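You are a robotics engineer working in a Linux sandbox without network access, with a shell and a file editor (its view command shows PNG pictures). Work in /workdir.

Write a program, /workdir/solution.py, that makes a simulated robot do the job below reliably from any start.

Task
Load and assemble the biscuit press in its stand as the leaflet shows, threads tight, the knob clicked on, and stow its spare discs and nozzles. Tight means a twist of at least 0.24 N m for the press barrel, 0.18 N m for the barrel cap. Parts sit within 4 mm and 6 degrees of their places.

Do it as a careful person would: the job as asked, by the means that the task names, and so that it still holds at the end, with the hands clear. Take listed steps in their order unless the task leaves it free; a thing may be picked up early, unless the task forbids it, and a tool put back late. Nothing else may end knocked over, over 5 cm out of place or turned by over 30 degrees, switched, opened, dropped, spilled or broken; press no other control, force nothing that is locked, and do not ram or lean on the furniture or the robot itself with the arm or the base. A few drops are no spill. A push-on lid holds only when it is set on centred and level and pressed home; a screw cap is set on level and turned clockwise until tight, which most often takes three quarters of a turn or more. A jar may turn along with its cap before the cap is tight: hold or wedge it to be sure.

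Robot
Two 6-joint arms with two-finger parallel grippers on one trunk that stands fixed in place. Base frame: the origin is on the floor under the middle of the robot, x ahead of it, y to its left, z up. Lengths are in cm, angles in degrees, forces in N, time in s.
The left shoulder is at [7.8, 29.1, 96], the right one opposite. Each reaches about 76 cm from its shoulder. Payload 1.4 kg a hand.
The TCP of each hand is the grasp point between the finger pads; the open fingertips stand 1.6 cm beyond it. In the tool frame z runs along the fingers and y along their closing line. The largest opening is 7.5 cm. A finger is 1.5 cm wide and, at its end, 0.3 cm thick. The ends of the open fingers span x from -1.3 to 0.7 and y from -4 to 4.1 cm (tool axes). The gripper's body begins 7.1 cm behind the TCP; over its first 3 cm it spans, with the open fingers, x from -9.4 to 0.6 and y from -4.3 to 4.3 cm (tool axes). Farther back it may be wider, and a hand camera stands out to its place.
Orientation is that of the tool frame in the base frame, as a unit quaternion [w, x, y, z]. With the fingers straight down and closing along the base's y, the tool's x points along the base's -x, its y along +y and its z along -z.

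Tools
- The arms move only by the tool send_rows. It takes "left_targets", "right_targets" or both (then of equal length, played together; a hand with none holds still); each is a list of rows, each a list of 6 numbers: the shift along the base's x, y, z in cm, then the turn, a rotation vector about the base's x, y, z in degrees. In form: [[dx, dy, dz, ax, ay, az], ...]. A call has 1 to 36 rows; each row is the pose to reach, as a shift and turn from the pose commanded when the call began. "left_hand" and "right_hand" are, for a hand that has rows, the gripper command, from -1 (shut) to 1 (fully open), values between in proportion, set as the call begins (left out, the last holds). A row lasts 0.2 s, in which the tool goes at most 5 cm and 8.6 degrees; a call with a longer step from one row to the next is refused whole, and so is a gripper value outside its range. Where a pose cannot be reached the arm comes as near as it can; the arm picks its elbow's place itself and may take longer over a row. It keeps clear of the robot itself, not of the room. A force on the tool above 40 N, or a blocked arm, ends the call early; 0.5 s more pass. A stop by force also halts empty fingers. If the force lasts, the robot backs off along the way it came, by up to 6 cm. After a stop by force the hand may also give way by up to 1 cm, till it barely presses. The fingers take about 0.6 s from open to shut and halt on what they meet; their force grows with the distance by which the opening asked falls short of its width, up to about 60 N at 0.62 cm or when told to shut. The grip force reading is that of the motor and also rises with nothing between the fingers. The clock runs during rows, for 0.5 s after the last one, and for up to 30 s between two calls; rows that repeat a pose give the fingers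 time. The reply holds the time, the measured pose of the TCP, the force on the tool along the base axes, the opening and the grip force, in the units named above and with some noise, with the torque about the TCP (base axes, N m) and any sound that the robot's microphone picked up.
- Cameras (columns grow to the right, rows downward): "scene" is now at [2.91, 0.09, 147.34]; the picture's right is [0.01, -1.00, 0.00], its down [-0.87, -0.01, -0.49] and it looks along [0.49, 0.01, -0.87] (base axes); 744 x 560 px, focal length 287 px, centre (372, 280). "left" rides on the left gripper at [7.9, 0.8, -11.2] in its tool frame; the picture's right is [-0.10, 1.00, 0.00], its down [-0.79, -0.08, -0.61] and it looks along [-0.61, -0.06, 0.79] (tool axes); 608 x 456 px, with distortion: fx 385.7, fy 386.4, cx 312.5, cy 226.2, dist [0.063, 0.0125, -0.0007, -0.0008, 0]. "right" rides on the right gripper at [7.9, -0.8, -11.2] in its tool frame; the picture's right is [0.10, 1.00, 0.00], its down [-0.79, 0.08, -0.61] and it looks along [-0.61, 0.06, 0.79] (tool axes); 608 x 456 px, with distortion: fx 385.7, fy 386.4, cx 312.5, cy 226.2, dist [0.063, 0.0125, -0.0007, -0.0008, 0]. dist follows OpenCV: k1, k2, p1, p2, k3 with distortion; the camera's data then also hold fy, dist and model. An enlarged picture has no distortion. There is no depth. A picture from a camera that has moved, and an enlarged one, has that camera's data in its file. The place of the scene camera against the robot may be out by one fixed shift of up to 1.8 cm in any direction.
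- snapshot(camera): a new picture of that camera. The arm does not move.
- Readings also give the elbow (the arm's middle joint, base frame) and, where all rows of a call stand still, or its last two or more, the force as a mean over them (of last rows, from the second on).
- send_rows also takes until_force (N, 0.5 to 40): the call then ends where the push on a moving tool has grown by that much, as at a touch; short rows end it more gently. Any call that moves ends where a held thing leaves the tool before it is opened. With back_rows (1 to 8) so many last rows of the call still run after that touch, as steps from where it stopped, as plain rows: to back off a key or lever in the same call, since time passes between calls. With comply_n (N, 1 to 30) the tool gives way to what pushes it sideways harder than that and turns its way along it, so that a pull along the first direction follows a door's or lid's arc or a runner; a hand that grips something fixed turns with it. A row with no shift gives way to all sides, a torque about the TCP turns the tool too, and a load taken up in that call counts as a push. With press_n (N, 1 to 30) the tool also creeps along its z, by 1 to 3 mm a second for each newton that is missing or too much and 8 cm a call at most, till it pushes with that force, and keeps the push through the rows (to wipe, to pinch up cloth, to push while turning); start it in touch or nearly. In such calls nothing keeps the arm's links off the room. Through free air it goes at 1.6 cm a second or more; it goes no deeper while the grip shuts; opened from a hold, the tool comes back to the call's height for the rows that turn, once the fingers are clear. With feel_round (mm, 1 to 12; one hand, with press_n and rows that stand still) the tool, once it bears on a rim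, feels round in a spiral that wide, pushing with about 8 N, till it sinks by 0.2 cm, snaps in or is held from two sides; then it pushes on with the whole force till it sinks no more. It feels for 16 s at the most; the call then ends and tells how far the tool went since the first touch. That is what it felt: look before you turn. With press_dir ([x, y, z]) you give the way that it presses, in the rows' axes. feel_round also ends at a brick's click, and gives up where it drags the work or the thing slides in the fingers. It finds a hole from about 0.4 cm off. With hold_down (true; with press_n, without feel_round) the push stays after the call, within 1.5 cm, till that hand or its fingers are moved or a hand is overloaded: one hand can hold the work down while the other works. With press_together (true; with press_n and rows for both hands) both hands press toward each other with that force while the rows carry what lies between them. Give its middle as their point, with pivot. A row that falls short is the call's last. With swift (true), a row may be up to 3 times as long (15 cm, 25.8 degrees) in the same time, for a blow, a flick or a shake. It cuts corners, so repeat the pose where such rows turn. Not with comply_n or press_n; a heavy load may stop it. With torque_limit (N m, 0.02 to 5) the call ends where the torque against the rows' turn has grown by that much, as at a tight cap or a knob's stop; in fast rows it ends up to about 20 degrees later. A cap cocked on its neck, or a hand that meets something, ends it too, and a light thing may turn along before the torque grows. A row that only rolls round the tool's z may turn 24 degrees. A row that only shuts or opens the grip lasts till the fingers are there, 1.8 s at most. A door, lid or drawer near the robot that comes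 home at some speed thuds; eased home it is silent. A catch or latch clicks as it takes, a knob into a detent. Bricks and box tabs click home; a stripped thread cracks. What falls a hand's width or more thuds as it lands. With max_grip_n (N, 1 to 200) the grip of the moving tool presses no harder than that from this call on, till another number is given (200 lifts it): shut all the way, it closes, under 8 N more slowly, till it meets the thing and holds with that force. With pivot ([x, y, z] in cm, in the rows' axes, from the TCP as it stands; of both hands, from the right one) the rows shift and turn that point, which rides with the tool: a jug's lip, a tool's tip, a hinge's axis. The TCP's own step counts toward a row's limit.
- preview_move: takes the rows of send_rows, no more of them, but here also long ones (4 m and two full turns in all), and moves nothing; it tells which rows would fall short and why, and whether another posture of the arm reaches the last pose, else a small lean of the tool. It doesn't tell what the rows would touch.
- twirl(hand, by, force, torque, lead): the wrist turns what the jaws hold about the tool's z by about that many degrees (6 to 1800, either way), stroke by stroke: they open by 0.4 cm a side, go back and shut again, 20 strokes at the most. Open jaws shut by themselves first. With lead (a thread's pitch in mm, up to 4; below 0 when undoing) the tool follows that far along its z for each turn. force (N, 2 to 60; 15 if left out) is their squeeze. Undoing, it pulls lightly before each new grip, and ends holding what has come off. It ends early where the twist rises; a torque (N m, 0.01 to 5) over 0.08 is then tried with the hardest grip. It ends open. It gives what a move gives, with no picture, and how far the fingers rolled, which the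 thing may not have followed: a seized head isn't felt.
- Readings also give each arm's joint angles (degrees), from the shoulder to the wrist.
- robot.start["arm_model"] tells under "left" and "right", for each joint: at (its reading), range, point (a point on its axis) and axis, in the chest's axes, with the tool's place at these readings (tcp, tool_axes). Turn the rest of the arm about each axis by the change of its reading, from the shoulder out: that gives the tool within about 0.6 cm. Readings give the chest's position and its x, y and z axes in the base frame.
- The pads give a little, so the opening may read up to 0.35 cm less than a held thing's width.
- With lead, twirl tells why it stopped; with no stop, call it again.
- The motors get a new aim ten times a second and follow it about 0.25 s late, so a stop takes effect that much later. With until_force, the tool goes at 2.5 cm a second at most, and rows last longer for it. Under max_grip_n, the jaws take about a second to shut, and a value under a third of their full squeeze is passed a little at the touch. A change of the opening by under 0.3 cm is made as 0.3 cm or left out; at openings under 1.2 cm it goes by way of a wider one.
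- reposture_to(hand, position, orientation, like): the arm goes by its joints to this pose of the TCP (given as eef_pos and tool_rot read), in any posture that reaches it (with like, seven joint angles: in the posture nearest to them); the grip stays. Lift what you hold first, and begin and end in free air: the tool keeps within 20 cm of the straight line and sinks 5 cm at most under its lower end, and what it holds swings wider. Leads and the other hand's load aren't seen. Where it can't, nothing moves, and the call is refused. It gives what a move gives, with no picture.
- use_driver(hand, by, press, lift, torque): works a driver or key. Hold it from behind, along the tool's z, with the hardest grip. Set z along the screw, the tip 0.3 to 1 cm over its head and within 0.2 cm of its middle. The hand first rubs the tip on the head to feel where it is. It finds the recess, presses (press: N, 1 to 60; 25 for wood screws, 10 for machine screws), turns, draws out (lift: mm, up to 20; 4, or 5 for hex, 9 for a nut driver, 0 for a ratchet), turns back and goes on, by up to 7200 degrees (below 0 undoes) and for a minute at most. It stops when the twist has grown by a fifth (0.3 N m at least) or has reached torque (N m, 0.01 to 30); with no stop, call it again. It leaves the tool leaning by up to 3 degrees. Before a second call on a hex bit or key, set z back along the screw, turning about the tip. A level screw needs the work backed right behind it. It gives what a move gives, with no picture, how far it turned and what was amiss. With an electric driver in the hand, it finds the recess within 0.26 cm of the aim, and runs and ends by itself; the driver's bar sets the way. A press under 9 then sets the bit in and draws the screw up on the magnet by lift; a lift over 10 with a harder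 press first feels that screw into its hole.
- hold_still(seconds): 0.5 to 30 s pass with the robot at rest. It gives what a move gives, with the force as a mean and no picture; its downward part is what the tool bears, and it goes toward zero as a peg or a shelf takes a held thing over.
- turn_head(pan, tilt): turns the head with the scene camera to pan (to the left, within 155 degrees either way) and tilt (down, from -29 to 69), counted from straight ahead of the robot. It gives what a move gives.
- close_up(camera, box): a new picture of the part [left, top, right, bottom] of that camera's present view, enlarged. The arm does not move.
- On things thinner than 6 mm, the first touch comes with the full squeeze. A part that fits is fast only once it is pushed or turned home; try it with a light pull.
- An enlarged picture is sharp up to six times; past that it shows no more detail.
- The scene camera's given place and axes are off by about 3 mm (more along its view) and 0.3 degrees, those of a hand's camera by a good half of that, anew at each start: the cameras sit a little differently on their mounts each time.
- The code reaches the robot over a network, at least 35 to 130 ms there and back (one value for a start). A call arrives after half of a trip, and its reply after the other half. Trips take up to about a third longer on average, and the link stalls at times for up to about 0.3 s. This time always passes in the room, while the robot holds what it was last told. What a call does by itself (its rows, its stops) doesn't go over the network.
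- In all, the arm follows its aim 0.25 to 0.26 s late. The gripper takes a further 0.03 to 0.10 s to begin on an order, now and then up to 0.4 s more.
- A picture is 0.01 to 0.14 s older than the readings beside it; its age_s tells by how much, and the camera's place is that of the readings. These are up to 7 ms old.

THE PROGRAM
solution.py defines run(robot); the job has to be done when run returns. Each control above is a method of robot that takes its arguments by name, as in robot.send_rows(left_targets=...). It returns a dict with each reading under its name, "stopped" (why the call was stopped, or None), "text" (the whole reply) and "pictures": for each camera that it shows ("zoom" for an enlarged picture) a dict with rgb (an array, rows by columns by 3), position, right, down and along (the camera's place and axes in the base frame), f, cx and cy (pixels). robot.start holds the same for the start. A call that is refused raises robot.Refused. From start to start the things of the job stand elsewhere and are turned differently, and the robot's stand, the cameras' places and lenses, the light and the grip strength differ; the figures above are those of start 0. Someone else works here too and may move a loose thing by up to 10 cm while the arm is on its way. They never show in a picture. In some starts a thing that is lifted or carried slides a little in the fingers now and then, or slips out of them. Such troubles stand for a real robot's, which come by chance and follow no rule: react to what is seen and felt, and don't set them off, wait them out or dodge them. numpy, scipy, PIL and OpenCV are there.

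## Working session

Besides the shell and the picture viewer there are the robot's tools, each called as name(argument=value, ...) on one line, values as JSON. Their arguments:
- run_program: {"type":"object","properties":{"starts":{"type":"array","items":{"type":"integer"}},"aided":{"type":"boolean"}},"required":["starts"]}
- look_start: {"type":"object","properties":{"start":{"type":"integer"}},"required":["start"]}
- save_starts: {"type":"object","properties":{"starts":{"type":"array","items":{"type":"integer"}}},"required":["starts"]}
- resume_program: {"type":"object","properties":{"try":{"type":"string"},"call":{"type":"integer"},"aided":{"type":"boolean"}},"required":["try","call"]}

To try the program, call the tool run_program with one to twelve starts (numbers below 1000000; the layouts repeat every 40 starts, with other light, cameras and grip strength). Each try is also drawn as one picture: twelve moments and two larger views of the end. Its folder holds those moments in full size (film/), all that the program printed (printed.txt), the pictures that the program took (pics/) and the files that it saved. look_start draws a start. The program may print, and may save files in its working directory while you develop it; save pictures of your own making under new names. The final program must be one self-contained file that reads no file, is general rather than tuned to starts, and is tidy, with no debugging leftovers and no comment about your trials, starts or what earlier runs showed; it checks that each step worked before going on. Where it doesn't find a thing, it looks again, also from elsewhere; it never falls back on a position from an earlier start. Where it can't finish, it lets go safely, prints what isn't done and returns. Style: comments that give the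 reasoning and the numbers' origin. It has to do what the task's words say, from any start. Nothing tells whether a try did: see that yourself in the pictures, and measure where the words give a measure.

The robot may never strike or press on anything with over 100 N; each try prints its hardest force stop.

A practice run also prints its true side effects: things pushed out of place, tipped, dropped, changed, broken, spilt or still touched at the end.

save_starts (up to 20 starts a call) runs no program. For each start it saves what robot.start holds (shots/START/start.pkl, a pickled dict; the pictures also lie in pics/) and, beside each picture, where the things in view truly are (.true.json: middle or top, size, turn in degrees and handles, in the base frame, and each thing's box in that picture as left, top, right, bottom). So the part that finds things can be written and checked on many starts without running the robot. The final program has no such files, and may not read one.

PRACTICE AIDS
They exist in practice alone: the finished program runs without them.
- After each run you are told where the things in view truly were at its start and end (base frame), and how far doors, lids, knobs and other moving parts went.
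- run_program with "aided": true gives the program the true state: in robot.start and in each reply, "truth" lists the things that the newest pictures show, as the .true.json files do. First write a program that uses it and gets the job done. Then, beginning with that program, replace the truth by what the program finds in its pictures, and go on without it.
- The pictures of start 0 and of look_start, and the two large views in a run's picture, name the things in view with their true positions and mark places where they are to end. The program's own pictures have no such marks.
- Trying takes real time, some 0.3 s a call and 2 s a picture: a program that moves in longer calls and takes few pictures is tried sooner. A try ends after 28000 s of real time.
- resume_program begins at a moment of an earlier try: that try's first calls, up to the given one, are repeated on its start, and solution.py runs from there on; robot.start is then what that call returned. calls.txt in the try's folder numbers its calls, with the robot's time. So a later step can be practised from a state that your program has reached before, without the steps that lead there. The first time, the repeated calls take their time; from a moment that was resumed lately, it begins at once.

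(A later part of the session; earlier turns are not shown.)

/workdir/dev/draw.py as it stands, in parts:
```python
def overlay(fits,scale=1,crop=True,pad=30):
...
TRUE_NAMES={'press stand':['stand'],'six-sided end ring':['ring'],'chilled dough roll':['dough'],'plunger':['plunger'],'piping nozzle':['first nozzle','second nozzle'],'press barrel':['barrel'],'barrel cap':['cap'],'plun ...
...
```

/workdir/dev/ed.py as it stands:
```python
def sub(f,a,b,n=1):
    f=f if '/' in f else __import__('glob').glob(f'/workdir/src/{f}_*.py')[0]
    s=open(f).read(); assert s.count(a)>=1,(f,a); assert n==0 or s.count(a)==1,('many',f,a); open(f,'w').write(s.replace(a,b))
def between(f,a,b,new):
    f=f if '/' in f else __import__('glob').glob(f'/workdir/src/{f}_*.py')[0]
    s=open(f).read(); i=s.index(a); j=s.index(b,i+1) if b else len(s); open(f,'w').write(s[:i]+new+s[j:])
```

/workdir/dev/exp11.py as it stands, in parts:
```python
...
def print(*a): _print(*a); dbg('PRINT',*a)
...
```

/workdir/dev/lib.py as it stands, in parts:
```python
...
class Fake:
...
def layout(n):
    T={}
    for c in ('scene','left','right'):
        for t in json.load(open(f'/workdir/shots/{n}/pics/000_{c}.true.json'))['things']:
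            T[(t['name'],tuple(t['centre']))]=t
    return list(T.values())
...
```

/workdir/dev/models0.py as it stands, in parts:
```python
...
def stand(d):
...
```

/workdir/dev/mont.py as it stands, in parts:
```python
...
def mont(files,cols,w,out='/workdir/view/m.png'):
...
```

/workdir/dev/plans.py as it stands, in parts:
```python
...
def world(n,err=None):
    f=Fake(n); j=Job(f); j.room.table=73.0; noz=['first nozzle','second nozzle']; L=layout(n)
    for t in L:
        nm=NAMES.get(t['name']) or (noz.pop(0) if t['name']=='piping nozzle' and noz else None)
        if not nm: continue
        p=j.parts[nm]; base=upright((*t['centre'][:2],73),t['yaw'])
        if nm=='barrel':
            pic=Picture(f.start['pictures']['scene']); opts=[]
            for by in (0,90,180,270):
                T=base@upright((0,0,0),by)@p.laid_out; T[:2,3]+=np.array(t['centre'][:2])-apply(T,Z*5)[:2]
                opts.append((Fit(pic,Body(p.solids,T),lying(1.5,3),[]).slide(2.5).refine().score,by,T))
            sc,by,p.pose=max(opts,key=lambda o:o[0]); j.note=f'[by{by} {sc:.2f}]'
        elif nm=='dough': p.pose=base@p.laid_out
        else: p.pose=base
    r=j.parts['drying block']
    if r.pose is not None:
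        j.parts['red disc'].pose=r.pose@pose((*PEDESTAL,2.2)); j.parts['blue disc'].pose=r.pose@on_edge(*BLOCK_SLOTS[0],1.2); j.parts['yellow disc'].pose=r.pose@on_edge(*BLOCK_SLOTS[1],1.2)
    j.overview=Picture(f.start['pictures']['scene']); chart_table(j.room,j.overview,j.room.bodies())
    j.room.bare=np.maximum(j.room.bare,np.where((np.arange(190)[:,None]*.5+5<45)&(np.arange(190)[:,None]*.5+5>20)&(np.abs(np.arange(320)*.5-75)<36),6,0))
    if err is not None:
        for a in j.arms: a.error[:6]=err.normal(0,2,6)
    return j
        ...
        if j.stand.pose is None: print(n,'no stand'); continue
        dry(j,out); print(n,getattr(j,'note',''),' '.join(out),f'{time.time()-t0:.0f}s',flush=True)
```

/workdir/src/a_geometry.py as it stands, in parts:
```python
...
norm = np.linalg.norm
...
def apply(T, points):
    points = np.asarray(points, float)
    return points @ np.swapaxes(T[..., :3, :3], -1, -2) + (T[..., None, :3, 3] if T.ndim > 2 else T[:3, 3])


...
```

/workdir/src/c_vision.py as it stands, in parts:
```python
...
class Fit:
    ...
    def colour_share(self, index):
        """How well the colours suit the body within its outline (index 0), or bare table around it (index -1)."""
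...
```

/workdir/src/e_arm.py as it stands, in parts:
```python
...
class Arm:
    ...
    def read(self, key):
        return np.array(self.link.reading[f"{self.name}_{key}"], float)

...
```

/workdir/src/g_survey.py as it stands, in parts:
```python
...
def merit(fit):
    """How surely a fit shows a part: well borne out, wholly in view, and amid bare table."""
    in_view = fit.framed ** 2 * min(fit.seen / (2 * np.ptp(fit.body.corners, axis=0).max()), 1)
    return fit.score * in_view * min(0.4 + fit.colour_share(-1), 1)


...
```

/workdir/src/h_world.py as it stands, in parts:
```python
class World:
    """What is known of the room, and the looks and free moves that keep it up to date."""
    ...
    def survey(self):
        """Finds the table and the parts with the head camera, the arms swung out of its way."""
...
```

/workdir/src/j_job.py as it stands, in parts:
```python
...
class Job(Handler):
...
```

run_program(starts=[0,1,2,3,6,7,8,9,10,11,12,13], aided=true)

```text
start 0: the program ran to its end; ended at 8 s after 8 calls; force stops 0; side effects: none; picture: runs/043_start0/film.png
truly, at the start (base frame, cm): press stand middle [49.5, 3.1, 74.9], turned -89.0 degrees; six-sided end ring middle [63.5, 34.5, 73.8], turned 115.0 degrees; pattern disc middle [42.5, -19.5, 75.4], turned -94.0 degrees; pattern disc middle [44.1, -26.9, 76.4], turned -94.0 degrees; pattern disc middle [39.7, -26.7, 76.4], turned -94.0 degrees; chilled dough roll middle [37.5, 1.5, 75.9], turned 76.0 degrees; plunger middle [35.2, 13.1, 77.6], turned -116.0 degrees; piping nozzle middle [48.6, -11.4, 74.9], turned 84.0 degrees; piping nozzle middle [49.8, -29.3, 74.9], turned -101.0 degrees; press barrel middle [53.4, 31.5, 75.3], turned -79.0 degrees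; barrel cap middle [38.2, 26.7, 73.7], turned -15.0 degrees; plunger knob middle [46.7, 20.9, 74.4], turned 9.0 degrees; saucer middle [37.5, 1.5, 73.6], turned 76.0 degrees; drying block middle [42.2, -23.3, 74.4], turned -94.0 degrees; pineapple biscuit middle [37.4, 48.6, 74.5], turned -70.0 degrees; pineapple biscuit middle [43.2, 48.6, 74.5], turned 170.0 degrees
truly, at the end (base frame, cm): press stand middle [49.5, 3.1, 74.9], turned -89.0 degrees; six-sided end ring middle [63.5, 34.5, 73.8], turned 115.0 degrees; pattern disc middle [42.5, -19.5, 75.4], turned -94.0 degrees; pattern disc middle [44.1, -26.9, 76.4], turned -94.0 degrees; pattern disc middle [39.7, -26.7, 76.4], turned -94.0 degrees; chilled dough roll middle [37.5, 1.5, 75.9], turned 76.0 degrees; plunger middle [35.2, 13.1, 77.6], turned -116.0 degrees; piping nozzle middle [48.6, -11.4, 74.9], turned 84.0 degrees; piping nozzle middle [49.8, -29.3, 74.9], turned -101.0 degrees; press barrel middle [53.4, 31.5, 75.3], turned -79.0 degrees; barrel cap middle [38.2, 26.7, 73.7], turned -15.0 degrees; plunger knob middle [46.7, 20.9, 74.4], turned 9.0 degrees; pineapple biscuit middle [37.4, 48.6, 74.5], turned -70.0 degrees; pineapple biscuit middle [37.4, 54.5, 74.5], turned -110.0 degrees; pineapple biscuit middle [37.4, 60.4, 74.5], turned -150.0 degrees; pineapple biscuit middle [43.2, 48.6, 74.5], turned 170.0 degrees

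start 1: the program ran to its end; ended at 9 s after 8 calls; force stops 0; side effects: none; picture: runs/043_start1/film.png
truly, at the start (base frame, cm): press stand middle [49.5, -2.2, 74.9], turned -102.0 degrees; six-sided end ring middle [32.3, 18.6, 73.8], turned -115.0 degrees; pattern disc middle [39.7, -21.3, 75.4], turned -76.0 degrees; pattern disc middle [43.5, -27.8, 76.4], turned -76.0 degrees; pattern disc middle [39.2, -28.9, 76.4], turned -76.0 degrees; chilled dough roll middle [32.7, 5.4, 75.9], turned 81.0 degrees; plunger middle [48.5, 17.3, 77.6], turned 163.0 degrees; piping nozzle middle [33.2, -9.8, 74.9], turned 10.0 degrees; piping nozzle middle [39.3, -8.5, 74.9], turned 8.0 degrees; press barrel middle [55.5, 27.6, 75.3], turned 158.0 degrees; barrel cap middle [41.2, 34.7, 73.7], turned 164.0 degrees; plunger knob middle [33.1, 28.0, 74.4], turned 79.0 degrees; saucer middle [32.7, 5.4, 73.6], turned 81.0 degrees; drying block middle [40.6, -25.0, 74.4], turned -76.0 degrees; leaflet middle [67.9, -1.0, 86.3], turned -90.0 degrees; pineapple biscuit middle [32.3, 48.6, 74.5], turned -70.0 degrees
truly, at the end (base frame, cm): press stand middle [49.5, -2.2, 74.9], turned -102.0 degrees; six-sided end ring middle [32.3, 18.6, 73.8], turned -115.0 degrees; pattern disc middle [39.7, -21.3, 75.4], turned -76.0 degrees; pattern disc middle [43.5, -27.8, 76.4], turned -76.0 degrees; pattern disc middle [39.2, -28.9, 76.4], turned -76.0 degrees; chilled dough roll middle [32.7, 5.4, 75.9], turned 81.0 degrees; plunger middle [48.5, 17.3, 77.6], turned 163.0 degrees; piping nozzle middle [33.2, -9.8, 74.9], turned 10.0 degrees; piping nozzle middle [39.3, -8.5, 74.9], turned 8.0 degrees; press barrel middle [55.5, 27.6, 75.3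], turned 158.0 degrees; barrel cap middle [41.2, 34.7, 73.7], turned 164.0 degrees; plunger knob middle [33.1, 28.0, 74.4], turned 79.0 degrees; pineapple biscuit middle [32.3, 48.6, 74.5], turned -70.0 degrees; pineapple biscuit middle [32.3, 54.5, 74.5], turned -110.0 degrees; pineapple biscuit middle [38.2, 48.6, 74.5], turned 170.0 degrees; pineapple biscuit middle [32.3, 60.4, 74.5], turned -150.0 degrees

start 2: the program ran to its end; ended at 7 s after 8 calls; force stops 0; side effects: none; picture: runs/043_start2/film.png
truly, at the start (base frame, cm): press stand middle [49.9, 4.4, 74.9], turned -93.0 degrees; six-sided end ring middle [46.7, 29.2, 73.8], turned -161.0 degrees; pattern disc middle [58.0, -17.7, 75.4], turned -89.0 degrees; pattern disc middle [60.2, -25.0, 76.4], turned -89.0 degrees; pattern disc middle [55.8, -25.0, 76.4], turned -89.0 degrees; chilled dough roll middle [37.7, 7.3, 75.9], turned 76.0 degrees; plunger middle [55.2, 23.3, 77.6], turned -130.0 degrees; piping nozzle middle [59.9, 9.6, 74.9], turned 48.0 degrees; piping nozzle middle [41.7, -9.9, 74.9], turned 65.0 degrees; press barrel middle [37.3, 27.4, 75.3], turned -128.0 degrees; barrel cap middle [66.8, 38.4, 73.7], turned 7.0 degrees; plunger knob middle [35.1, -5.1, 74.4], turned -19.0 degrees; saucer middle [37.7, 7.3, 73.6], turned 76.0 degrees; pineapple biscuit middle [37.4, 53.6, 74.5], turned -70.0 degrees; pineapple biscuit middle [43.2, 53.6, 74.5], turned 170.0 degrees; pineapple biscuit middle [37.4, 59.5, 74.5], turned -110.0 degrees
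truly, at the end (base frame, cm): press stand middle [49.9, 4.4, 74.9], turned -93.0 degrees; six-sided end ring middle [46.7, 29.2, 73.8], turned -161.0 degrees; pattern disc middle [58.0, -17.7, 75.4], turned -89.0 degrees; pattern disc middle [60.2, -25.0, 76.4], turned -89.0 degrees; pattern disc middle [55.8, -25.0, 76.4], turned -89.0 degrees; chilled dough roll middle [37.7, 7.3, 75.9], turned 76.0 degrees; plunger middle [55.2, 23.3, 77.6], turned -130.0 degrees; piping nozzle middle [59.9, 9.6, 74.9], turned 48.0 degrees; piping nozzle middle [41.7, -9.9, 74.9], turned 65.0 degrees; press barrel middle [37.3, 27.4, 75.3], turned -128.0 degrees; barrel cap middle [66.8, 38.4, 73.7], turned 7.0 degrees; plunger knob middle [35.1, -5.1, 74.4], turned -19.0 degrees; pineapple biscuit middle [37.4, 53.6, 74.5], turned -70.0 degrees; pineapple biscuit middle [37.4, 59.5, 74.5], turned -110.0 degrees; pineapple biscuit middle [43.2, 53.6, 74.5], turned 170.0 degrees; biscuit sheet middle [40.3, 59.5, 73.4], turned -90.0 degrees

start 3: the program ran to its end; ended at 9 s after 8 calls; force stops 0; side effects: none; picture: runs/043_start3/film.png
truly, at the start (base frame, cm): press stand middle [35.5, -1.5, 74.9], turned 83.0 degrees; six-sided end ring middle [27.5, 24.7, 73.8], turned -46.0 degrees; pattern disc middle [36.5, -21.9, 75.4], turned -86.0 degrees; pattern disc middle [39.1, -29.0, 76.4], turned -86.0 degrees; pattern disc middle [34.7, -29.3, 76.4], turned -86.0 degrees; chilled dough roll middle [22.6, -1.0, 75.9], turned 96.0 degrees; plunger middle [20.2, 13.8, 77.6], turned -3.0 degrees; piping nozzle middle [28.1, -32.6, 74.9], turned -27.0 degrees; piping nozzle middle [37.6, -36.4, 74.9], turned 91.0 degrees; press barrel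 middle [54.8, 24.3, 75.3], turned -87.0 degrees; barrel cap middle [43.1, 21.8, 73.7], turned 58.0 degrees; plunger knob middle [22.0, -22.5, 74.4], turned -5.0 degrees; drying block middle [36.7, -25.7, 74.4], turned -86.0 degrees; saucer middle [22.6, -1.0, 73.6], turned 96.0 degrees; leaflet middle [55.7, -6.0, 86.3], turned -88.0 degrees; pineapple biscuit middle [28.2, 43.6, 74.5], turned 170.0 degrees
truly, at the end (base frame, cm): press stand middle [35.5, -1.5, 74.9], turned 83.0 degrees; six-sided end ring middle [27.5, 24.7, 73.8], turned -46.0 degrees; pattern disc middle [36.5, -21.9, 75.4], turned -86.0 degrees; pattern disc middle [39.1, -29.0, 76.4], turned -86.0 degrees; pattern disc middle [34.7, -29.3, 76.4], turned -86.0 degrees; chilled dough roll middle [22.6, -1.0, 75.9], turned 96.0 degrees; plunger middle [20.2, 13.8, 77.6], turned -3.0 degrees; piping nozzle middle [28.1, -32.6, 74.9], turned -27.0 degrees; piping nozzle middle [37.6, -36.4, 74.9], turned 91.0 degrees; press barrel middle [54.8, 24.3, 75.3], turned -87.0 degrees; barrel cap middle [43.1, 21.8, 73.7], turned 58.0 degrees; plunger knob middle [22.0, -22.5, 74.4], turned -5.0 degrees; pineapple biscuit middle [22.4, 49.5, 74.5], turned -110.0 degrees; pineapple biscuit middle [22.4, 43.6, 74.5], turned -70.0 degrees; pineapple biscuit middle [28.2, 49.5, 74.5], turned 130.0 degrees; pineapple biscuit middle [28.2, 43.6, 74.5], turned 170.0 degrees

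start 6: the program ran to its end; ended at 8 s after 8 calls; force stops 0; side effects: none; picture: runs/043_start6/film.png
truly, at the start (base frame, cm): press stand middle [49.6, 11.9, 74.9], turned -92.0 degrees; six-sided end ring middle [41.5, 34.6, 73.8], turned 179.0 degrees; pattern disc middle [43.9, -3.7, 75.4], turned -90.0 degrees; pattern disc middle [45.9, -11.0, 76.4], turned -90.0 degrees; pattern disc middle [41.5, -11.0, 76.4], turned -90.0 degrees; chilled dough roll middle [32.5, 8.6, 75.9], turned 115.0 degrees; plunger middle [31.6, 42.1, 77.6], turned -155.0 degrees; piping nozzle middle [49.6, -17.3, 74.9], turned -178.0 degrees; piping nozzle middle [54.1, -22.0, 74.9], turned -37.0 degrees; press barrel middle [41.0, 45.8, 75.3], turned 105.0 degrees; barrel cap middle [50.5, 33.2, 73.7], turned -45.0 degrees; plunger knob middle [59.3, 38.9, 74.4], turned -77.0 degrees; saucer middle [32.5, 8.6, 73.6], turned 115.0 degrees; pineapple biscuit middle [32.4, 58.6, 74.5], turned -70.0 degrees; pineapple biscuit middle [38.2, 58.6, 74.5], turned 170.0 degrees; drying block middle [43.8, -7.5, 74.4], turned -90.0 degrees
truly, at the end (base frame, cm): press stand middle [49.6, 11.9, 74.9], turned -92.0 degrees; six-sided end ring middle [41.5, 34.6, 73.8], turned 179.0 degrees; pattern disc middle [43.9, -3.7, 75.4], turned -90.0 degrees; pattern disc middle [45.9, -11.0, 76.4], turned -90.0 degrees; pattern disc middle [41.5, -11.0, 76.4], turned -90.0 degrees; chilled dough roll middle [32.5, 8.6, 75.9], turned 115.0 degrees; plunger middle [31.6, 42.1, 77.6], turned -155.0 degrees; piping nozzle middle [49.6, -17.3, 74.9], turned -178.0 degrees; piping nozzle middle [54.1, -22.0, 74.9], turned -37.0 degrees; press barrel middle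 [41.0, 45.8, 75.3], turned 105.0 degrees; barrel cap middle [50.5, 33.2, 73.7], turned -45.0 degrees; plunger knob middle [59.3, 38.9, 74.4], turned -77.0 degrees; pineapple biscuit middle [32.4, 58.6, 74.5], turned -70.0 degrees; pineapple biscuit middle [38.2, 58.6, 74.5], turned 170.0 degrees; pineapple biscuit middle [32.4, 64.5, 74.5], turned -110.0 degrees; biscuit sheet middle [35.3, 64.5, 73.4], turned -90.0 degrees

start 7: the program ran to its end; ended at 8 s after 8 calls; force stops 0; side effects: none; picture: runs/043_start7/film.png
truly, at the start (base frame, cm): press stand middle [49.6, 3.5, 74.9], turned -91.0 degrees; six-sided end ring middle [55.8, 27.7, 73.8], turned 41.0 degrees; pattern disc middle [50.8, -16.9, 75.4], turned -81.0 degrees; chilled dough roll middle [35.9, 13.0, 75.9], turned 89.0 degrees; plunger middle [36.9, 31.5, 77.6], turned -122.0 degrees; piping nozzle middle [36.1, 3.4, 74.9], turned 84.0 degrees; piping nozzle middle [36.7, -26.3, 74.9], turned 90.0 degrees; press barrel middle [39.6, 22.4, 75.3], turned 15.0 degrees; barrel cap middle [49.1, 39.6, 73.7], turned -122.0 degrees; plunger knob middle [39.7, 44.5, 74.4], turned 19.0 degrees; drying block middle [51.4, -20.7, 74.4], turned -81.0 degrees; saucer middle [35.9, 13.0, 73.6], turned 89.0 degrees; leaflet middle [67.7, -2.8, 86.3], turned -91.0 degrees; pineapple biscuit middle [37.4, 53.6, 74.5], turned -70.0 degrees; pineapple biscuit middle [43.2, 53.6, 74.5], turned 170.0 degrees
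truly, at the end (base frame, cm): press stand middle [49.6, 3.5, 74.9], turned -91.0 degrees; six-sided end ring middle [55.8, 27.7, 73.8], turned 41.0 degrees; pattern disc middle [50.8, -16.9, 75.4], turned -81.0 degrees; pattern disc middle [53.9, -23.8, 76.4], turned -81.0 degrees; pattern disc middle [49.6, -24.5, 76.4], turned -81.0 degrees; chilled dough roll middle [35.9, 13.0, 75.9], turned 89.0 degrees; plunger middle [36.9, 31.5, 77.6], turned -122.0 degrees; piping nozzle middle [36.1, 3.4, 74.9], turned 84.0 degrees; piping nozzle middle [36.7, -26.3, 74.9], turned 90.0 degrees; press barrel middle [39.6, 22.4, 75.3], turned 15.0 degrees; barrel cap middle [49.1, 39.6, 73.7], turned -122.0 degrees; plunger knob middle [39.7, 44.5, 74.4], turned 19.0 degrees; pineapple biscuit middle [37.4, 53.6, 74.5], turned -70.0 degrees; pineapple biscuit middle [37.4, 59.5, 74.5], turned -110.0 degrees; pineapple biscuit middle [43.2, 53.6, 74.5], turned 170.0 degrees; biscuit sheet middle [40.3, 59.5, 73.4], turned -90.0 degrees

start 8: the program ran to its end; ended at 8 s after 8 calls; force stops 0; side effects: none; picture: runs/043_start8/film.png
truly, at the start (base frame, cm): press stand middle [44.8, -3.7, 74.9], turned 94.0 degrees; six-sided end ring middle [25.9, 16.3, 73.8], turned -47.0 degrees; pattern disc middle [42.0, -22.7, 75.4], turned -93.0 degrees; pattern disc middle [43.6, -30.1, 76.4], turned -93.0 degrees; pattern disc middle [39.2, -29.8, 76.4], turned -93.0 degrees; chilled dough roll middle [33.7, 4.0, 75.9], turned 91.0 degrees; plunger middle [27.8, 32.1, 77.6], turned 160.0 degrees; piping nozzle middle [29.4, -17.0, 74.9], turned -151.0 degrees; piping nozzle middle [36.1, -8.5, 74.9], turned 72.0 degrees; press barrel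 middle [50.8, 27.8, 75.3], turned 173.0 degrees; barrel cap middle [39.1, 19.2, 73.7], turned -4.0 degrees; plunger knob middle [42.0, 11.9, 74.4], turned 178.0 degrees; drying block middle [41.7, -26.5, 74.4], turned -93.0 degrees; saucer middle [33.7, 4.0, 73.6], turned 91.0 degrees; leaflet middle [62.6, -9.4, 86.3], turned -92.0 degrees; pineapple biscuit middle [27.4, 43.6, 74.5], turned -70.0 degrees
truly, at the end (base frame, cm): press stand middle [44.8, -3.7, 74.9], turned 94.0 degrees; six-sided end ring middle [25.9, 16.3, 73.8], turned -47.0 degrees; pattern disc middle [42.0, -22.7, 75.4], turned -93.0 degrees; pattern disc middle [43.6, -30.1, 76.4], turned -93.0 degrees; pattern disc middle [39.2, -29.8, 76.4], turned -93.0 degrees; chilled dough roll middle [33.7, 4.0, 75.9], turned 91.0 degrees; plunger middle [27.8, 32.1, 77.6], turned 160.0 degrees; piping nozzle middle [29.4, -17.0, 74.9], turned -151.0 degrees; piping nozzle middle [36.1, -8.5, 74.9], turned 72.0 degrees; press barrel middle [50.8, 27.8, 75.3], turned 173.0 degrees; barrel cap middle [39.1, 19.2, 73.7], turned -4.0 degrees; plunger knob middle [42.0, 11.9, 74.4], turned 178.0 degrees; pineapple biscuit middle [27.4, 49.5, 74.5], turned -110.0 degrees; pineapple biscuit middle [27.4, 43.6, 74.5], turned -70.0 degrees; pineapple biscuit middle [27.4, 55.4, 74.5], turned -150.0 degrees; pineapple biscuit middle [33.2, 49.5, 74.5], turned 130.0 degrees

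start 9: the program ran to its end; ended at 8 s after 8 calls; force stops 0; side effects: none; picture: runs/043_start9/film.png
truly, at the start (base frame, cm): press stand middle [44.6, -1.9, 74.9], turned -80.0 degrees; six-sided end ring middle [29.5, 21.8, 73.8], turned 70.0 degrees; pattern disc middle [42.0, -18.1, 75.4], turned -87.0 degrees; pattern disc middle [44.4, -25.3, 76.4], turned -87.0 degrees; pattern disc middle [40.1, -25.5, 76.4], turned -87.0 degrees; chilled dough roll middle [29.1, 10.0, 75.9], turned 93.0 degrees; plunger middle [47.8, 24.3, 77.6], turned 13.0 degrees; piping nozzle middle [30.6, -7.6, 74.9], turned -70.0 degrees; piping nozzle middle [25.8, -15.2, 74.9], turned 140.0 degrees; press barrel middle [40.6, 19.6, 75.3], turned 91.0 degrees; barrel cap middle [31.3, 34.1, 73.7], turned 106.0 degrees; plunger knob middle [33.6, 0.5, 74.4], turned -49.0 degrees; saucer middle [29.1, 10.0, 73.6], turned 93.0 degrees; drying block middle [42.2, -21.9, 74.4], turned -87.0 degrees; pineapple biscuit middle [33.2, 48.6, 74.5], turned 170.0 degrees; pineapple biscuit middle [27.3, 48.6, 74.5], turned -70.0 degrees
truly, at the end (base frame, cm): press stand middle [44.6, -1.9, 74.9], turned -80.0 degrees; six-sided end ring middle [29.5, 21.8, 73.8], turned 70.0 degrees; pattern disc middle [42.0, -18.1, 75.4], turned -87.0 degrees; pattern disc middle [44.4, -25.3, 76.4], turned -87.0 degrees; pattern disc middle [40.1, -25.5, 76.4], turned -87.0 degrees; chilled dough roll middle [29.1, 10.0, 75.9], turned 93.0 degrees; plunger middle [47.8, 24.3, 77.6], turned 13.0 degrees; piping nozzle middle [30.6, -7.6, 74.9], turned -70.0 degrees; piping nozzle middle [25.8, -15.2, 74.9], turned 140.0 degrees; press barrel middle [40.6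, 19.6, 75.3], turned 91.0 degrees; barrel cap middle [31.3, 34.1, 73.7], turned 106.0 degrees; plunger knob middle [33.6, 0.5, 74.4], turned -49.0 degrees; pineapple biscuit middle [27.3, 48.6, 74.5], turned -70.0 degrees; pineapple biscuit middle [27.3, 54.5, 74.5], turned -110.0 degrees; pineapple biscuit middle [33.2, 48.6, 74.5], turned 170.0 degrees; pineapple biscuit middle [33.2, 54.5, 74.5], turned 130.0 degrees

start 10: the program ran to its end; ended at 9 s after 8 calls; force stops 0; side effects: none; picture: runs/043_start10/film.png
truly, at the start (base frame, cm): press stand middle [40.7, -0.9, 74.9], turned -98.0 degrees; six-sided end ring middle [53.7, 19.7, 73.8], turned -96.0 degrees; pattern disc middle [30.3, -29.1, 75.4], turned -92.0 degrees; pattern disc middle [32.2, -36.4, 76.4], turned -92.0 degrees; pattern disc middle [27.8, -36.3, 76.4], turned -92.0 degrees; chilled dough roll middle [28.1, -0.5, 75.9], turned 98.0 degrees; plunger middle [27.4, 8.5, 77.6], turned -103.0 degrees; piping nozzle middle [44.0, -25.0, 74.9], turned -51.0 degrees; piping nozzle middle [54.9, -38.4, 74.9], turned -165.0 degrees; press barrel middle [31.5, 16.5, 75.3], turned 25.0 degrees; barrel cap middle [44.6, 20.3, 73.7], turned -60.0 degrees; plunger knob middle [26.1, -14.1, 74.4], turned -179.0 degrees; saucer middle [28.1, -0.5, 73.6], turned 98.0 degrees; drying block middle [30.2, -32.9, 74.4], turned -92.0 degrees; leaflet middle [60.3, -11.5, 86.3], turned -91.0 degrees; pineapple biscuit middle [33.2, 38.6, 74.5], turned 170.0 degrees
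truly, at the end (base frame, cm): press stand middle [40.7, -0.9, 74.9], turned -98.0 degrees; six-sided end ring middle [53.7, 19.7, 73.8], turned -96.0 degrees; pattern disc middle [30.3, -29.1, 75.4], turned -92.0 degrees; pattern disc middle [32.2, -36.4, 76.4], turned -92.0 degrees; pattern disc middle [27.8, -36.3, 76.4], turned -92.0 degrees; chilled dough roll middle [28.1, -0.5, 75.9], turned 98.0 degrees; plunger middle [27.4, 8.5, 77.6], turned -103.0 degrees; piping nozzle middle [44.0, -25.0, 74.9], turned -51.0 degrees; piping nozzle middle [54.9, -38.4, 74.9], turned -165.0 degrees; press barrel middle [31.5, 16.5, 75.3], turned 25.0 degrees; barrel cap middle [44.6, 20.3, 73.7], turned -60.0 degrees; plunger knob middle [26.1, -14.1, 74.4], turned -179.0 degrees; pineapple biscuit middle [27.4, 44.5, 74.5], turned -110.0 degrees; pineapple biscuit middle [27.4, 50.4, 74.5], turned -150.0 degrees; pineapple biscuit middle [27.4, 38.6, 74.5], turned -70.0 degrees; pineapple biscuit middle [33.2, 44.5, 74.5], turned 130.0 degrees

start 11: the program ran to its end; ended at 9 s after 8 calls; force stops 0; side effects: none; picture: runs/043_start11/film.png
truly, at the start (base frame, cm): press stand middle [44.3, 2.6, 74.9], turned -90.0 degrees; six-sided end ring middle [30.5, 22.0, 73.8], turned 45.0 degrees; pattern disc middle [47.5, -25.0, 76.4], turned -98.0 degrees; pattern disc middle [43.1, -24.4, 76.4], turned -98.0 degrees; chilled dough roll middle [30.1, 7.9, 75.9], turned 109.0 degrees; plunger middle [38.8, 18.2, 77.6], turned -113.0 degrees; piping nozzle middle [35.2, -4.2, 74.9], turned 38.0 degrees; piping nozzle middle [25.2, -24.6, 74.9], turned 37.0 degrees; press barrel middle [34.4, 35.6, 75.3], turned -54.0 degrees;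 barrel cap middle [47.7, 26.9, 73.7], turned 144.0 degrees; plunger knob middle [55.2, 31.3, 74.4], turned -95.0 degrees; saucer middle [30.1, 7.9, 73.6], turned 109.0 degrees; drying block middle [45.9, -21.2, 74.4], turned -98.0 degrees; pineapple biscuit middle [33.2, 53.6, 74.5], turned 170.0 degrees; pineapple biscuit middle [27.4, 53.6, 74.5], turned -70.0 degrees; leaflet middle [63.4, 2.4, 86.3], turned -91.0 degrees
truly, at the end (base frame, cm): press stand middle [44.3, 2.6, 74.9], turned -90.0 degrees; six-sided end ring middle [30.5, 22.0, 73.8], turned 45.0 degrees; pattern disc middle [46.4, -17.5, 75.4], turned -98.0 degrees; pattern disc middle [47.5, -25.0, 76.4], turned -98.0 degrees; pattern disc middle [43.1, -24.4, 76.4], turned -98.0 degrees; chilled dough roll middle [30.1, 7.9, 75.9], turned 109.0 degrees; plunger middle [38.8, 18.2, 77.6], turned -113.0 degrees; piping nozzle middle [35.2, -4.2, 74.9], turned 38.0 degrees; piping nozzle middle [25.2, -24.6, 74.9], turned 37.0 degrees; press barrel middle [34.4, 35.6, 75.3], turned -54.0 degrees; barrel cap middle [47.7, 26.9, 73.7], turned 144.0 degrees; plunger knob middle [55.2, 31.3, 74.4], turned -95.0 degrees; pineapple biscuit middle [27.4, 53.6, 74.5], turned -70.0 degrees; pineapple biscuit middle [33.2, 53.6, 74.5], turned 170.0 degrees; pineapple biscuit middle [27.4, 59.5, 74.5], turned -110.0 degrees; pineapple biscuit middle [33.2, 59.5, 74.5], turned 130.0 degrees

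start 12: the program ran to its end; ended at 7 s after 8 calls; force stops 0; side effects: none; picture: runs/043_start12/film.png
truly, at the start (base frame, cm): press stand middle [53.5, -7.7, 74.9], turned -83.0 degrees; six-sided end ring middle [70.8, 20.1, 73.8], turned 93.0 degrees; pattern disc middle [51.1, -26.1, 75.4], turned -107.0 degrees; pattern disc middle [50.9, -33.7, 76.4], turned -107.0 degrees; pattern disc middle [46.7, -32.4, 76.4], turned -107.0 degrees; chilled dough roll middle [41.2, 0.3, 75.9], turned 92.0 degrees; plunger middle [56.1, 13.2, 77.6], turned 69.0 degrees; piping nozzle middle [38.3, -15.9, 74.9], turned 35.0 degrees; piping nozzle middle [60.6, -21.9, 74.9], turned 72.0 degrees; press barrel middle [55.5, 29.0, 75.3], turned 84.0 degrees; barrel cap middle [47.3, 17.3, 73.7], turned -111.0 degrees; plunger knob middle [38.1, 23.4, 74.4], turned 178.0 degrees; pineapple biscuit middle [37.4, 43.6, 74.5], turned -70.0 degrees; pineapple biscuit middle [37.4, 49.5, 74.5], turned -110.0 degrees; pineapple biscuit middle [37.4, 55.4, 74.5], turned -150.0 degrees; biscuit sheet middle [40.3, 49.5, 73.4], turned -90.0 degrees
truly, at the end (base frame, cm): press stand middle [53.5, -7.7, 74.9], turned -83.0 degrees; six-sided end ring middle [70.8, 20.1, 73.8], turned 93.0 degrees; pattern disc middle [51.1, -26.1, 75.4], turned -107.0 degrees; pattern disc middle [50.9, -33.7, 76.4], turned -107.0 degrees; pattern disc middle [46.7, -32.4, 76.4], turned -107.0 degrees; chilled dough roll middle [41.2, 0.3, 75.9], turned 92.0 degrees; plunger middle [56.1, 13.2, 77.6], turned 69.0 degrees; piping nozzle middle [38.3, -15.9, 74.9], turned 35.0 degrees; piping nozzle middle [60.6, -21.9, 74.9], turned 72.0 degrees; press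 barrel middle [55.5, 29.0, 75.3], turned 84.0 degrees; barrel cap middle [47.3, 17.3, 73.7], turned -111.0 degrees; plunger knob middle [38.1, 23.4, 74.4], turned 178.0 degrees; pineapple biscuit middle [37.4, 49.5, 74.5], turned -110.0 degrees; pineapple biscuit middle [37.4, 43.6, 74.5], turned -70.0 degrees; pineapple biscuit middle [37.4, 55.4, 74.5], turned -150.0 degrees; biscuit sheet middle [40.3, 49.5, 73.4], turned -90.0 degrees

start 13: the program ran to its end; ended at 8 s after 8 calls; force stops 0; side effects: none; picture: runs/043_start13/film.png
truly, at the start (base frame, cm): press stand middle [45.4, -12.8, 74.9], turned -92.0 degrees; six-sided end ring middle [31.8, 5.3, 73.8], turned -159.0 degrees; pattern disc middle [42.5, -32.3, 75.4], turned -87.0 degrees; pattern disc middle [45.0, -39.5, 76.4], turned -87.0 degrees; pattern disc middle [40.6, -39.7, 76.4], turned -87.0 degrees; chilled dough roll middle [33.8, -6.8, 75.9], turned 90.0 degrees; plunger middle [50.5, 25.7, 77.6], turned -96.0 degrees; piping nozzle middle [34.0, -14.6, 74.9], turned -14.0 degrees; piping nozzle middle [53.5, -39.5, 74.9], turned -11.0 degrees; press barrel middle [32.1, 21.5, 75.3], turned 57.0 degrees; barrel cap middle [40.4, 16.7, 73.7], turned -86.0 degrees; plunger knob middle [40.2, 5.7, 74.4], turned -36.0 degrees; saucer middle [33.8, -6.8, 73.6], turned 90.0 degrees; drying block middle [42.7, -36.1, 74.4], turned -87.0 degrees; leaflet middle [63.3, -12.1, 86.3], turned -87.0 degrees; pineapple biscuit middle [32.4, 38.6, 74.5], turned -70.0 degrees
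truly, at the end (base frame, cm): press stand middle [45.4, -12.8, 74.9], turned -92.0 degrees; six-sided end ring middle [31.8, 5.3, 73.8], turned -159.0 degrees; pattern disc middle [42.5, -32.3, 75.4], turned -87.0 degrees; pattern disc middle [45.0, -39.5, 76.4], turned -87.0 degrees; pattern disc middle [40.6, -39.7, 76.4], turned -87.0 degrees; chilled dough roll middle [33.8, -6.8, 75.9], turned 90.0 degrees; plunger middle [50.5, 25.7, 77.6], turned -96.0 degrees; piping nozzle middle [34.0, -14.6, 74.9], turned -14.0 degrees; piping nozzle middle [53.5, -39.5, 74.9], turned -11.0 degrees; press barrel middle [32.1, 21.5, 75.3], turned 57.0 degrees; barrel cap middle [40.4, 16.7, 73.7], turned -86.0 degrees; plunger knob middle [40.2, 5.7, 74.4], turned -36.0 degrees; pineapple biscuit middle [32.4, 50.4, 74.5], turned -150.0 degrees; pineapple biscuit middle [32.4, 44.5, 74.5], turned -110.0 degrees; pineapple biscuit middle [32.4, 38.6, 74.5], turned -70.0 degrees; biscuit sheet middle [35.3, 44.5, 73.4], turned -90.0 degrees
```

```bash
cd /workdir && mkdir -p surv && for n in 0 1 2 3 6 7 8 9 10 11 12 13; do cp runs/043_start$n/state_8.pkl surv/$n.pkl; done; cp runs/042_start4/state_8.pkl surv/4.pkl; cp runs/042_start5/state_8.pkl surv/5.pkl
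python3 - <<'E'
exec(open('/workdir/dev/ed.py').read())
sub('/workdir/dev/plans.py',"""    f=Fake(n); j=Job(f); j.room.table=73.0;""","""    if os.path.exists(f'/workdir/surv/{n}.pkl'):
        j=Job(Fake(n)); st=pickle.load(open(f'/workdir/surv/{n}.pkl','rb')); j.room.__dict__.update(st['room']); j.note='real'
        for k,d in st['parts'].items(): j.parts[k].__dict__.update(d); j.parts[k].carrier=j.parts.get(d['carrier'])
        for a in j.arms: a.error[8]=j.room.table-73
        return j
    f=Fake(n); j=Job(f); j.room.table=73.0;""")
sub('/workdir/dev/plans.py',"NAMES=","import os\nNAMES=")
sub('/workdir/dev/plans.py',"print(n,getattr(j,'note',''),' '.join(out)","print(n,getattr(j,'note',''),' '.join(o.split(':')[-1] if 'FAIL' not in o and '?' not in o else o for o in out)")
E
(python3 dev/plans.py $(seq 0 6) > /tmp/p0.txt 2>&1 & python3 dev/plans.py $(seq 7 13) > /tmp/p1.txt 2>&1; wait); cat /tmp/p0.txt /tmp/p1.txt
```

```text
0 real l2 r2 l5+l0 (l180) l0 l1 l1 (l180) l1 (l) r1 r1 r1 r0 8s
1 real l1 r2 l5+l1 (l120) l1 l2 l2 (l110) l2 (l) r1 r1 r0 r0 7s
2 real l0 r2 l4+l0 (l180) l0 l1 l4 (l180) l1 (l) r1 yell:FAIL r1 l3 10s
3 real l1 r0 l12+l0 (r180) r0 plun:? l1 (r180) l1 (r) blue:FAIL yell:FAIL r1 r0 7s
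4 real l0 r2 l6+l5+l0 (l180) l0 plun:? l1 (l180) l1 (l) r2 r1 r2 r0 14s
5 real l1 r0 l7+l0 (l180) l0 l0 l0 (l180) l1 (l) r1 r1 r0 seco:FAIL 11s
6 no stand
7 real l0 r2 l8+l0 (l170) l1 l1 l1 (l150) l1 (l) r2 r1 r1 r0 7s
8 real r1 r0 l4+r0 (r180) r0 plun:? r3 (r180) r1 (l) blue:FAIL yell:FAIL r0 l1 9s
9 real l0 r0 l5+l0 (l180) l0 l1 l1 (l180) l1 (l) r1 r1 r0 r0 8s
10 real l0 r0 l5+l0 (l180) l0 plun:? l0 (l180) l0 (l) r2 r1 r0 r0 6s
11 real l1 r1 l5+l0 (l180) l0 l1 l1 (l180) l0 (l) r1 r1 r0 r1 8s
12 real l9+r2 r1 l8+r1 (r110) r2 l3 l5 (r110) l3 (l) r2 r1 r1 seco:? 6s
13 real r0 r0 l6+r0 (r180) r0 l2 r3 (r180) r1 (l) r1 r1 r0 r0 7s
```

```bash
cd /workdir && cat dev/an14.py; cat dev/draw.py dev/mont.py; cat runs/043_start6/dbg.txt; python3 - <<'E'
exec(open('/workdir/dev/lib.py').read())
fs=[sorted(glob.glob(f'/workdir/runs/043_start{n}/pics/*zoom*.png'))[k] for n,k in ((6,1),(6,3),(3,1),(8,1),(10,1),(12,2))]
mont(fs,2,640)
E
```

```text
exec(open('dev/lib.py').read())
class Replay:
    def __init__(s,n):
        s.start=Fake(n).start; s.S=pickle.load(open(sorted(glob.glob(f'/workdir/runs/*_start{n}/survey.pkl'))[-1],'rb'))
        s.truth=sum([x.get('truth',[]) for x in s.S],[]); s.k=0
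        for j in glob.glob(f'/workdir/shots/{n}/pics/*.true.json'):
            d=json.load(open(j)); s.truth+=d if isinstance(d,list) else [v for v in d.values() if isinstance(v,list)][0]
    def turn_head(s,**k): return {}
    def snapshot(s,**k): return s.S[0]
    def close_up(s,**k): s.k+=1; return s.S[s.k]
ims=[]
_spot=World.spot
def spot(self,pics,part,*a):
    f=_spot(self,pics,part,*a); F[part.name]=f; return f
World.spot=spot
for n in map(int,sys.argv[1:]):
    r=Replay(n); w=World(r); t0=time.time(); F={}
    w.survey(); off=truth_error(w.stand,r.truth)
    print(n,f'{time.time()-t0:.0f}s z{w.room.table:.1f}',' '.join((f"{k[:3]}:"+(f"{merit(F[k]):.2f}" if k in F else '')+f"/{norm((truth_error(p,r.truth)-off)[:2]):.1f}") if p.pose is not None else f'{k[:4]}:NONE' for k,p in w.parts.items() if k!='saucer'),flush=True)
    if len(sys.argv)<6:
        ims+=[overlay([f],2,pad=12) for f in F.values() if f]
        ims.append(np.dstack([np.clip(w.room.backdrop*25,0,255),np.clip(w.room.bare*50,0,255),w.room.bare*0]).astype(np.uint8)[::-1,::-1])
if ims: mont(ims[:44],11 if len(ims)>22 else 6,120 if len(ims)>22 else 200)

def overlay(fits,scale=1,crop=True,pad=30):
    pic=fits[0].picture
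    im=cv2.resize(np.asarray(pic.shot['rgb'],np.uint8),None,fx=scale,fy=scale,interpolation=cv2.INTER_CUBIC); allp=[]
    for f in fits:
        o=Outline(pic,f.placed())
        if not len(o.points): continue
        off,mer=o.candidates(pic,3); ok=(mer*(abs(off)<1.3)).max(1)
        for p,k in zip(o.pixels,ok):
            cv2.circle(im,tuple(int(v) for v in np.round(((p+.5)*scale-.5)*8)),6,(0,255,0) if k>0.5 else (255,255,0) if k>0.15 else (255,0,255),-1,cv2.LINE_AA,3)
        allp.append(o.pixels)
    if crop and allp:
        P=np.vstack(allp);c=(P.min(0)+P.max(0))/2;w=max(np.ptp(P[:,0])/2+pad,(np.ptp(P[:,1])/2+pad)*4/3)
        im=cv2.getRectSubPix(im,(int(2*w*scale),int(1.5*w*scale)),tuple(float(v) for v in c*scale))
    return im
TRUE_NAMES={'press stand':['stand'],'six-sided end ring':['ring'],'chilled dough roll':['dough'],'plunger':['plunger'],'piping nozzle':['first nozzle','second nozzle'],'press barrel':['barrel'],'barrel cap':['cap'],'plunger knob':['knob'],'saucer':['saucer'],'drying block':['drying block'],'pattern disc':['red disc','blue disc','yellow disc']}
def truth_error(part,truth):
    c=[np.array(t['centre']) for t in truth if part.name in TRUE_NAMES.get(t['name'],[])]
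    return min((part.middle-x for x in c),key=norm) if c else np.full(3,np.nan)
import sys,cv2,numpy as np,glob
def mont(files,cols,w,out='/workdir/view/m.png'):
    ims=[]
    for f in files:
        im=cv2.imread(f) if isinstance(f,str) else np.ascontiguousarray(f[...,::-1])
        im=cv2.resize(im,(w,w*3//4),interpolation=cv2.INTER_AREA)
        if isinstance(f,str): cv2.putText(im,f.split('/')[-1][:-4],(3,12),0,0.45,(0,255,255),1)
        ims.append(im)
    while len(ims)%cols: ims.append(np.zeros_like(ims[0]))
    cv2.imwrite(out,np.vstack([np.hstack(ims[i:i+cols]) for i in range(0,len(ims),cols)]))
if __name__=='__main__':
    d=glob.glob(f'/workdir/runs/{int(sys.argv[1]):03d}_*')[0]
    fs=[sorted(glob.glob(f'{d}/pics/{int(n):03d}_*.png'))[-1] for n in sys.argv[4:]]
    mont(fs,int(sys.argv[2]),int(sys.argv[3]))
[8] FAIL the stand is not in sight
[8] SAVED survey
```

View /workdir/view/m.png

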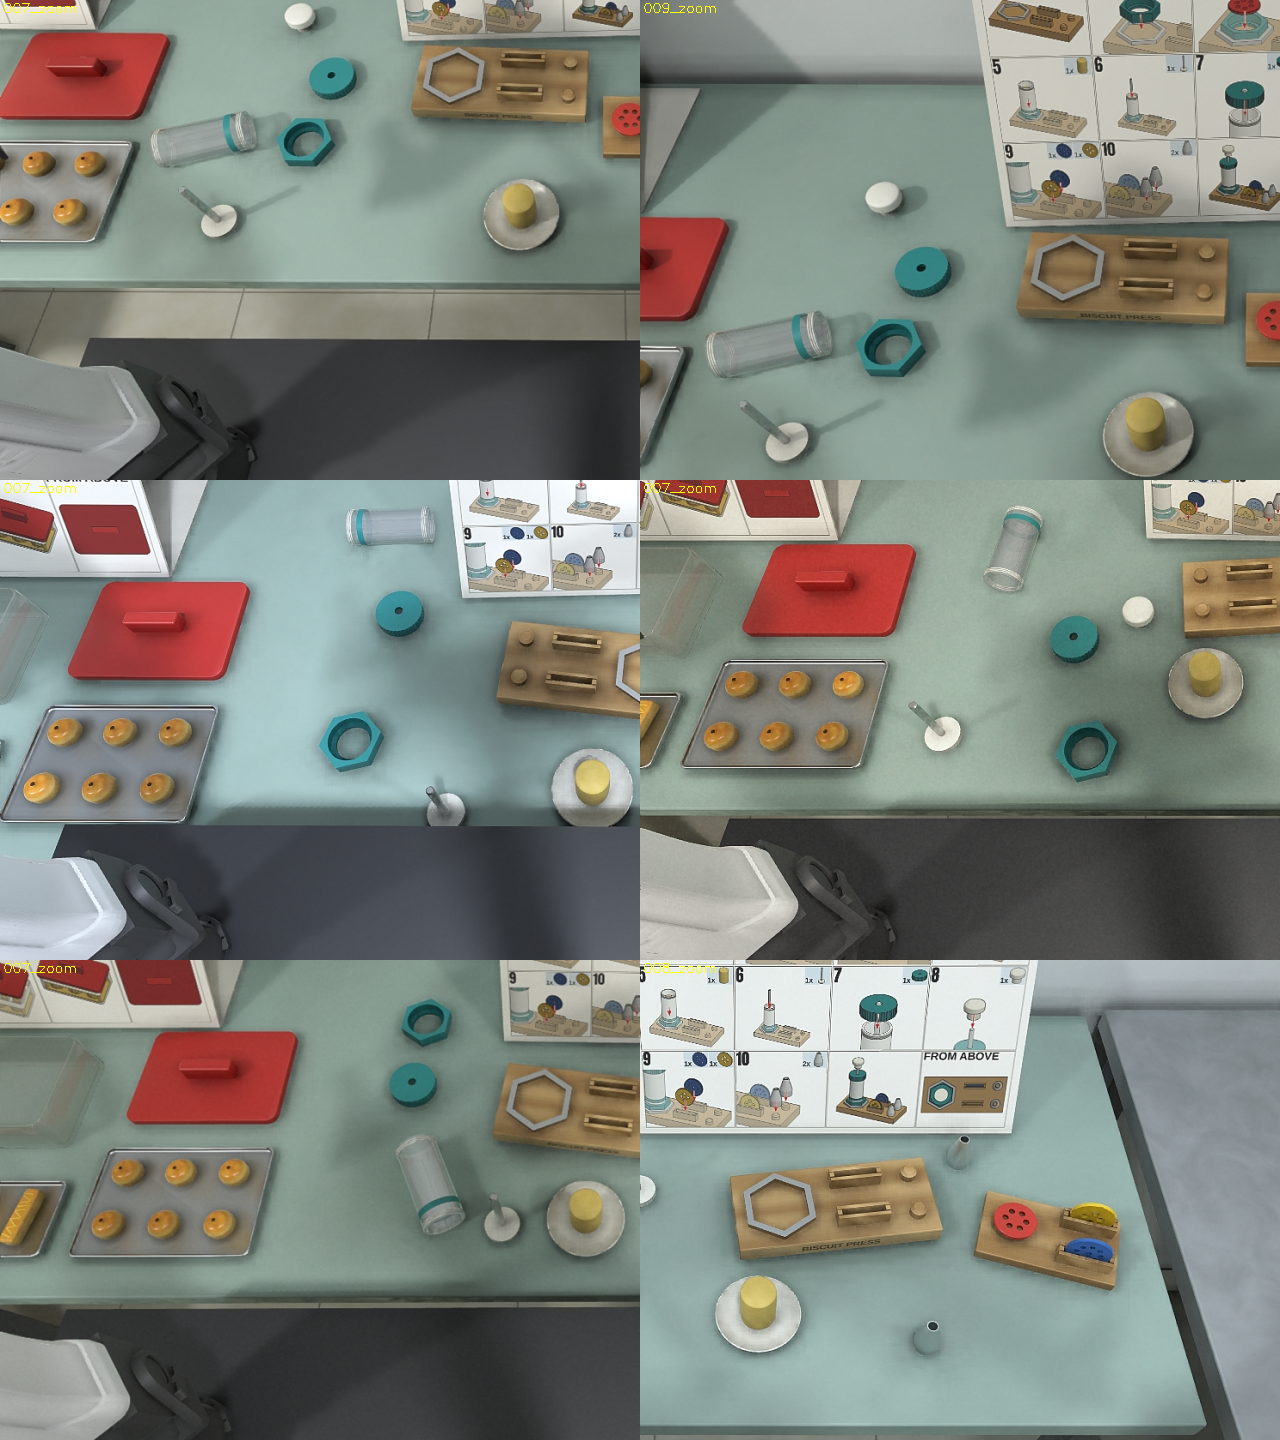

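```bash
cd /workdir && cat runs/043_start6/pics/007_zoom.json | tr -d ' \n' | cut -c1-400; echo; cat > dev/surv.py <<'E'
exec(open('/workdir/dev/lib.py').read())
import os
def shot_of(f):
    d=json.load(open(f[:-4]+'.json')); d=d.get('camera',d) if isinstance(d.get('camera'),dict) else d
    return dict(d,rgb=cv2.imread(f)[...,::-1].copy())
class Replay:
    Refused=RuntimeError
    def __init__(s,n):
        s.start=Fake(n%40).start; d=sorted(x for x in glob.glob(f'/workdir/runs/*_start{n}') if os.path.exists(x+'/pics/009_zoom.png'))[-1]
        s.S=[shot_of(f) for f in [d+'/pics/005_scene.png']+[d+f'/pics/00{k}_zoom.png' for k in (6,7,8,9)]]; s.k=0
        s.truth=layout(n%40)
    def turn_head(s,**k): return {}
    def send_rows(s,**k): return dict(stopped=None)
    def snapshot(s,**k): return dict(pictures=dict(scene=s.S[0]))
    def close_up(s,**k): s.k=s.k%4+1; return dict(pictures=dict(zoom=s.S[s.k]))
ALL={}
_search=search
def search(picture,part,*a,**k):
    r=_search(picture,part,*a,**k); ALL.setdefault(part.name,[]).extend(r); return r
def terr(p,T,truth):
    c=[np.array(t['centre']) for t in truth if p.name in TRUE_NAMES.get(t['name'],[])]
    return min((apply(T,Z*p.height/2)-x for x in c),key=norm) if c else np.full(3,np.nan)
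if __name__=='__main__':
  ims=[]
  for n in map(int,sys.argv[1:]):
    r=Replay(n); w=World(r); t0=time.time(); ALL.clear()
    try: w.survey()
    except Failure as e: print(e)
    out=[]
    for k,p in w.parts.items():
        if k not in ALL:
            if p.pose is None and k!='saucer': out.append(k[:4]+':NONE')
            continue
        good=[f for f in ALL[k] if norm(terr(p,f.pose,r.truth)[:2])<2.6]; bad=[f for f in ALL[k] if f not in good]
        g=max(good,key=merit,default=None); b=max(bad,key=merit,default=None)
        out.append(f"{k[:2]}{'!' if p.pose is None else ''}"+(f"{merit(g)*100:.0f}" if g else '-')+(f"/{merit(b)*100:.0f}" if b and merit(b)>0.25 else ''))
        if p.pose is None and g: ims.append(overlay([g],3,pad=12)); print('  ',k,g.score,g.framed,g.seen,g.colour_share(0),g.colour_share(-1))
    print(n,f'{time.time()-t0:.0f}s z{w.room.table:.1f}',' '.join(out),flush=True)
    if w.stand.pose is not None and n<40: pickle.dump(dict(room={k:v for k,v in w.room.__dict__.items() if k not in('parts','busy')},parts={m:{k:(v.name if k=='carrier' and v else v) for k,v in p.__dict__.items() if k in('pose','carrier')} for m,p in w.parts.items()}),open(f'/workdir/surv/{n}.pkl','wb'))
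  if ims: mont(ims,min(4,len(ims)),320,f'/workdir/view/s{sys.argv[1]}.png')
E
(python3 dev/surv.py 0 1 2 3 4 5 6 > /tmp/p0.txt 2>&1 & python3 dev/surv.py 7 8 9 10 11 12 13 > /tmp/p1.txt 2>&1; wait); cat /tmp/p0.txt /tmp/p1.txt
```

```text
{"position":[3.24,0.0,147.66],"right":[0.0003,-1.0,0.0],"down":[-0.8483,-0.0003,-0.5296],"along":[0.5296,0.0002,-0.8483],"f":815.7,"cx":685.3,"cy":104.7,"age_s":0.029}

0 21s z73.4 st76/27 dr58/27 ri82 ca79 ba65 do66 pl75/30 kn59 fi67/41 se57/41
1 21s z73.8 st80/27 dr60 ri75 ca83 ba64 do61 pl74/29 kn60/26 fi63/40 se52/40
2 20s z74.2 st69/28 dr-/54 ri79 ca85 ba65 do67 pl76/27 kn59 fi55/31 se54/33
3 22s z73.3 st91/28 dr61/31 ri81/26 ca80 ba67 do47 pl!- kn58 fi76/39 se72/39
4 22s z73.7 st81/28 dr64/30 ri82 ca84 ba57 do58 pl!- kn47 fi66/38 se63/38
5 22s z73.0 st79 dr57 ri79/26 ca82 ba56 do48 pl73/33 kn51 fi59/28 se48/31
the stand is not in sight
6 8s z73.0 st!- dryi:NONE ring:NONE cap:NONE barr:NONE doug:NONE plun:NONE knob:NONE red :NONE blue:NONE yell:NONE firs:NONE seco:NONE
7 20s z73.7 st78/28 dr61 ri81 ca86 ba72 do67 pl77/39 kn57 fi73/38 se71/38
   plunger 0.8583463835051546 0.6513157894736842 28.29836974348014 0.964942806836256 0.9863523008535853
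8 21s z73.6 st91/26 dr62/30 ri75 ca79 ba66 do60 pl!36/30 kn63 fi73/36 se70/36
9 21s z73.6 st86/32 dr59/31 ri78 ca81 ba69 do54 pl76/40 kn56 fi65/41 se57/41
10 20s z72.9 st86/33 dr57/25 ri78 ca80 ba61 do52 pl!- kn58 fi56/34 se55/36
11 22s z73.8 st86/32 dr63/27 ri80 ca83 ba58/33 do57 pl73/27 kn56/26 fi81/41 se66/41
   second nozzle 0.5440804279105008 0.42424242424242425 8.99389645089315 0.9791506288718077 0.9827596418760918
12 21s z73.4 st90/28 dr-/63 ri83/25 ca81 ba69 do71 pl67/38 kn66 fi76 se!10/33
13 23s z73.3 st91/28 dr63/27 ri73 ca80 ba62 do65 pl78/30 kn58 fi73/46 se73/46
```

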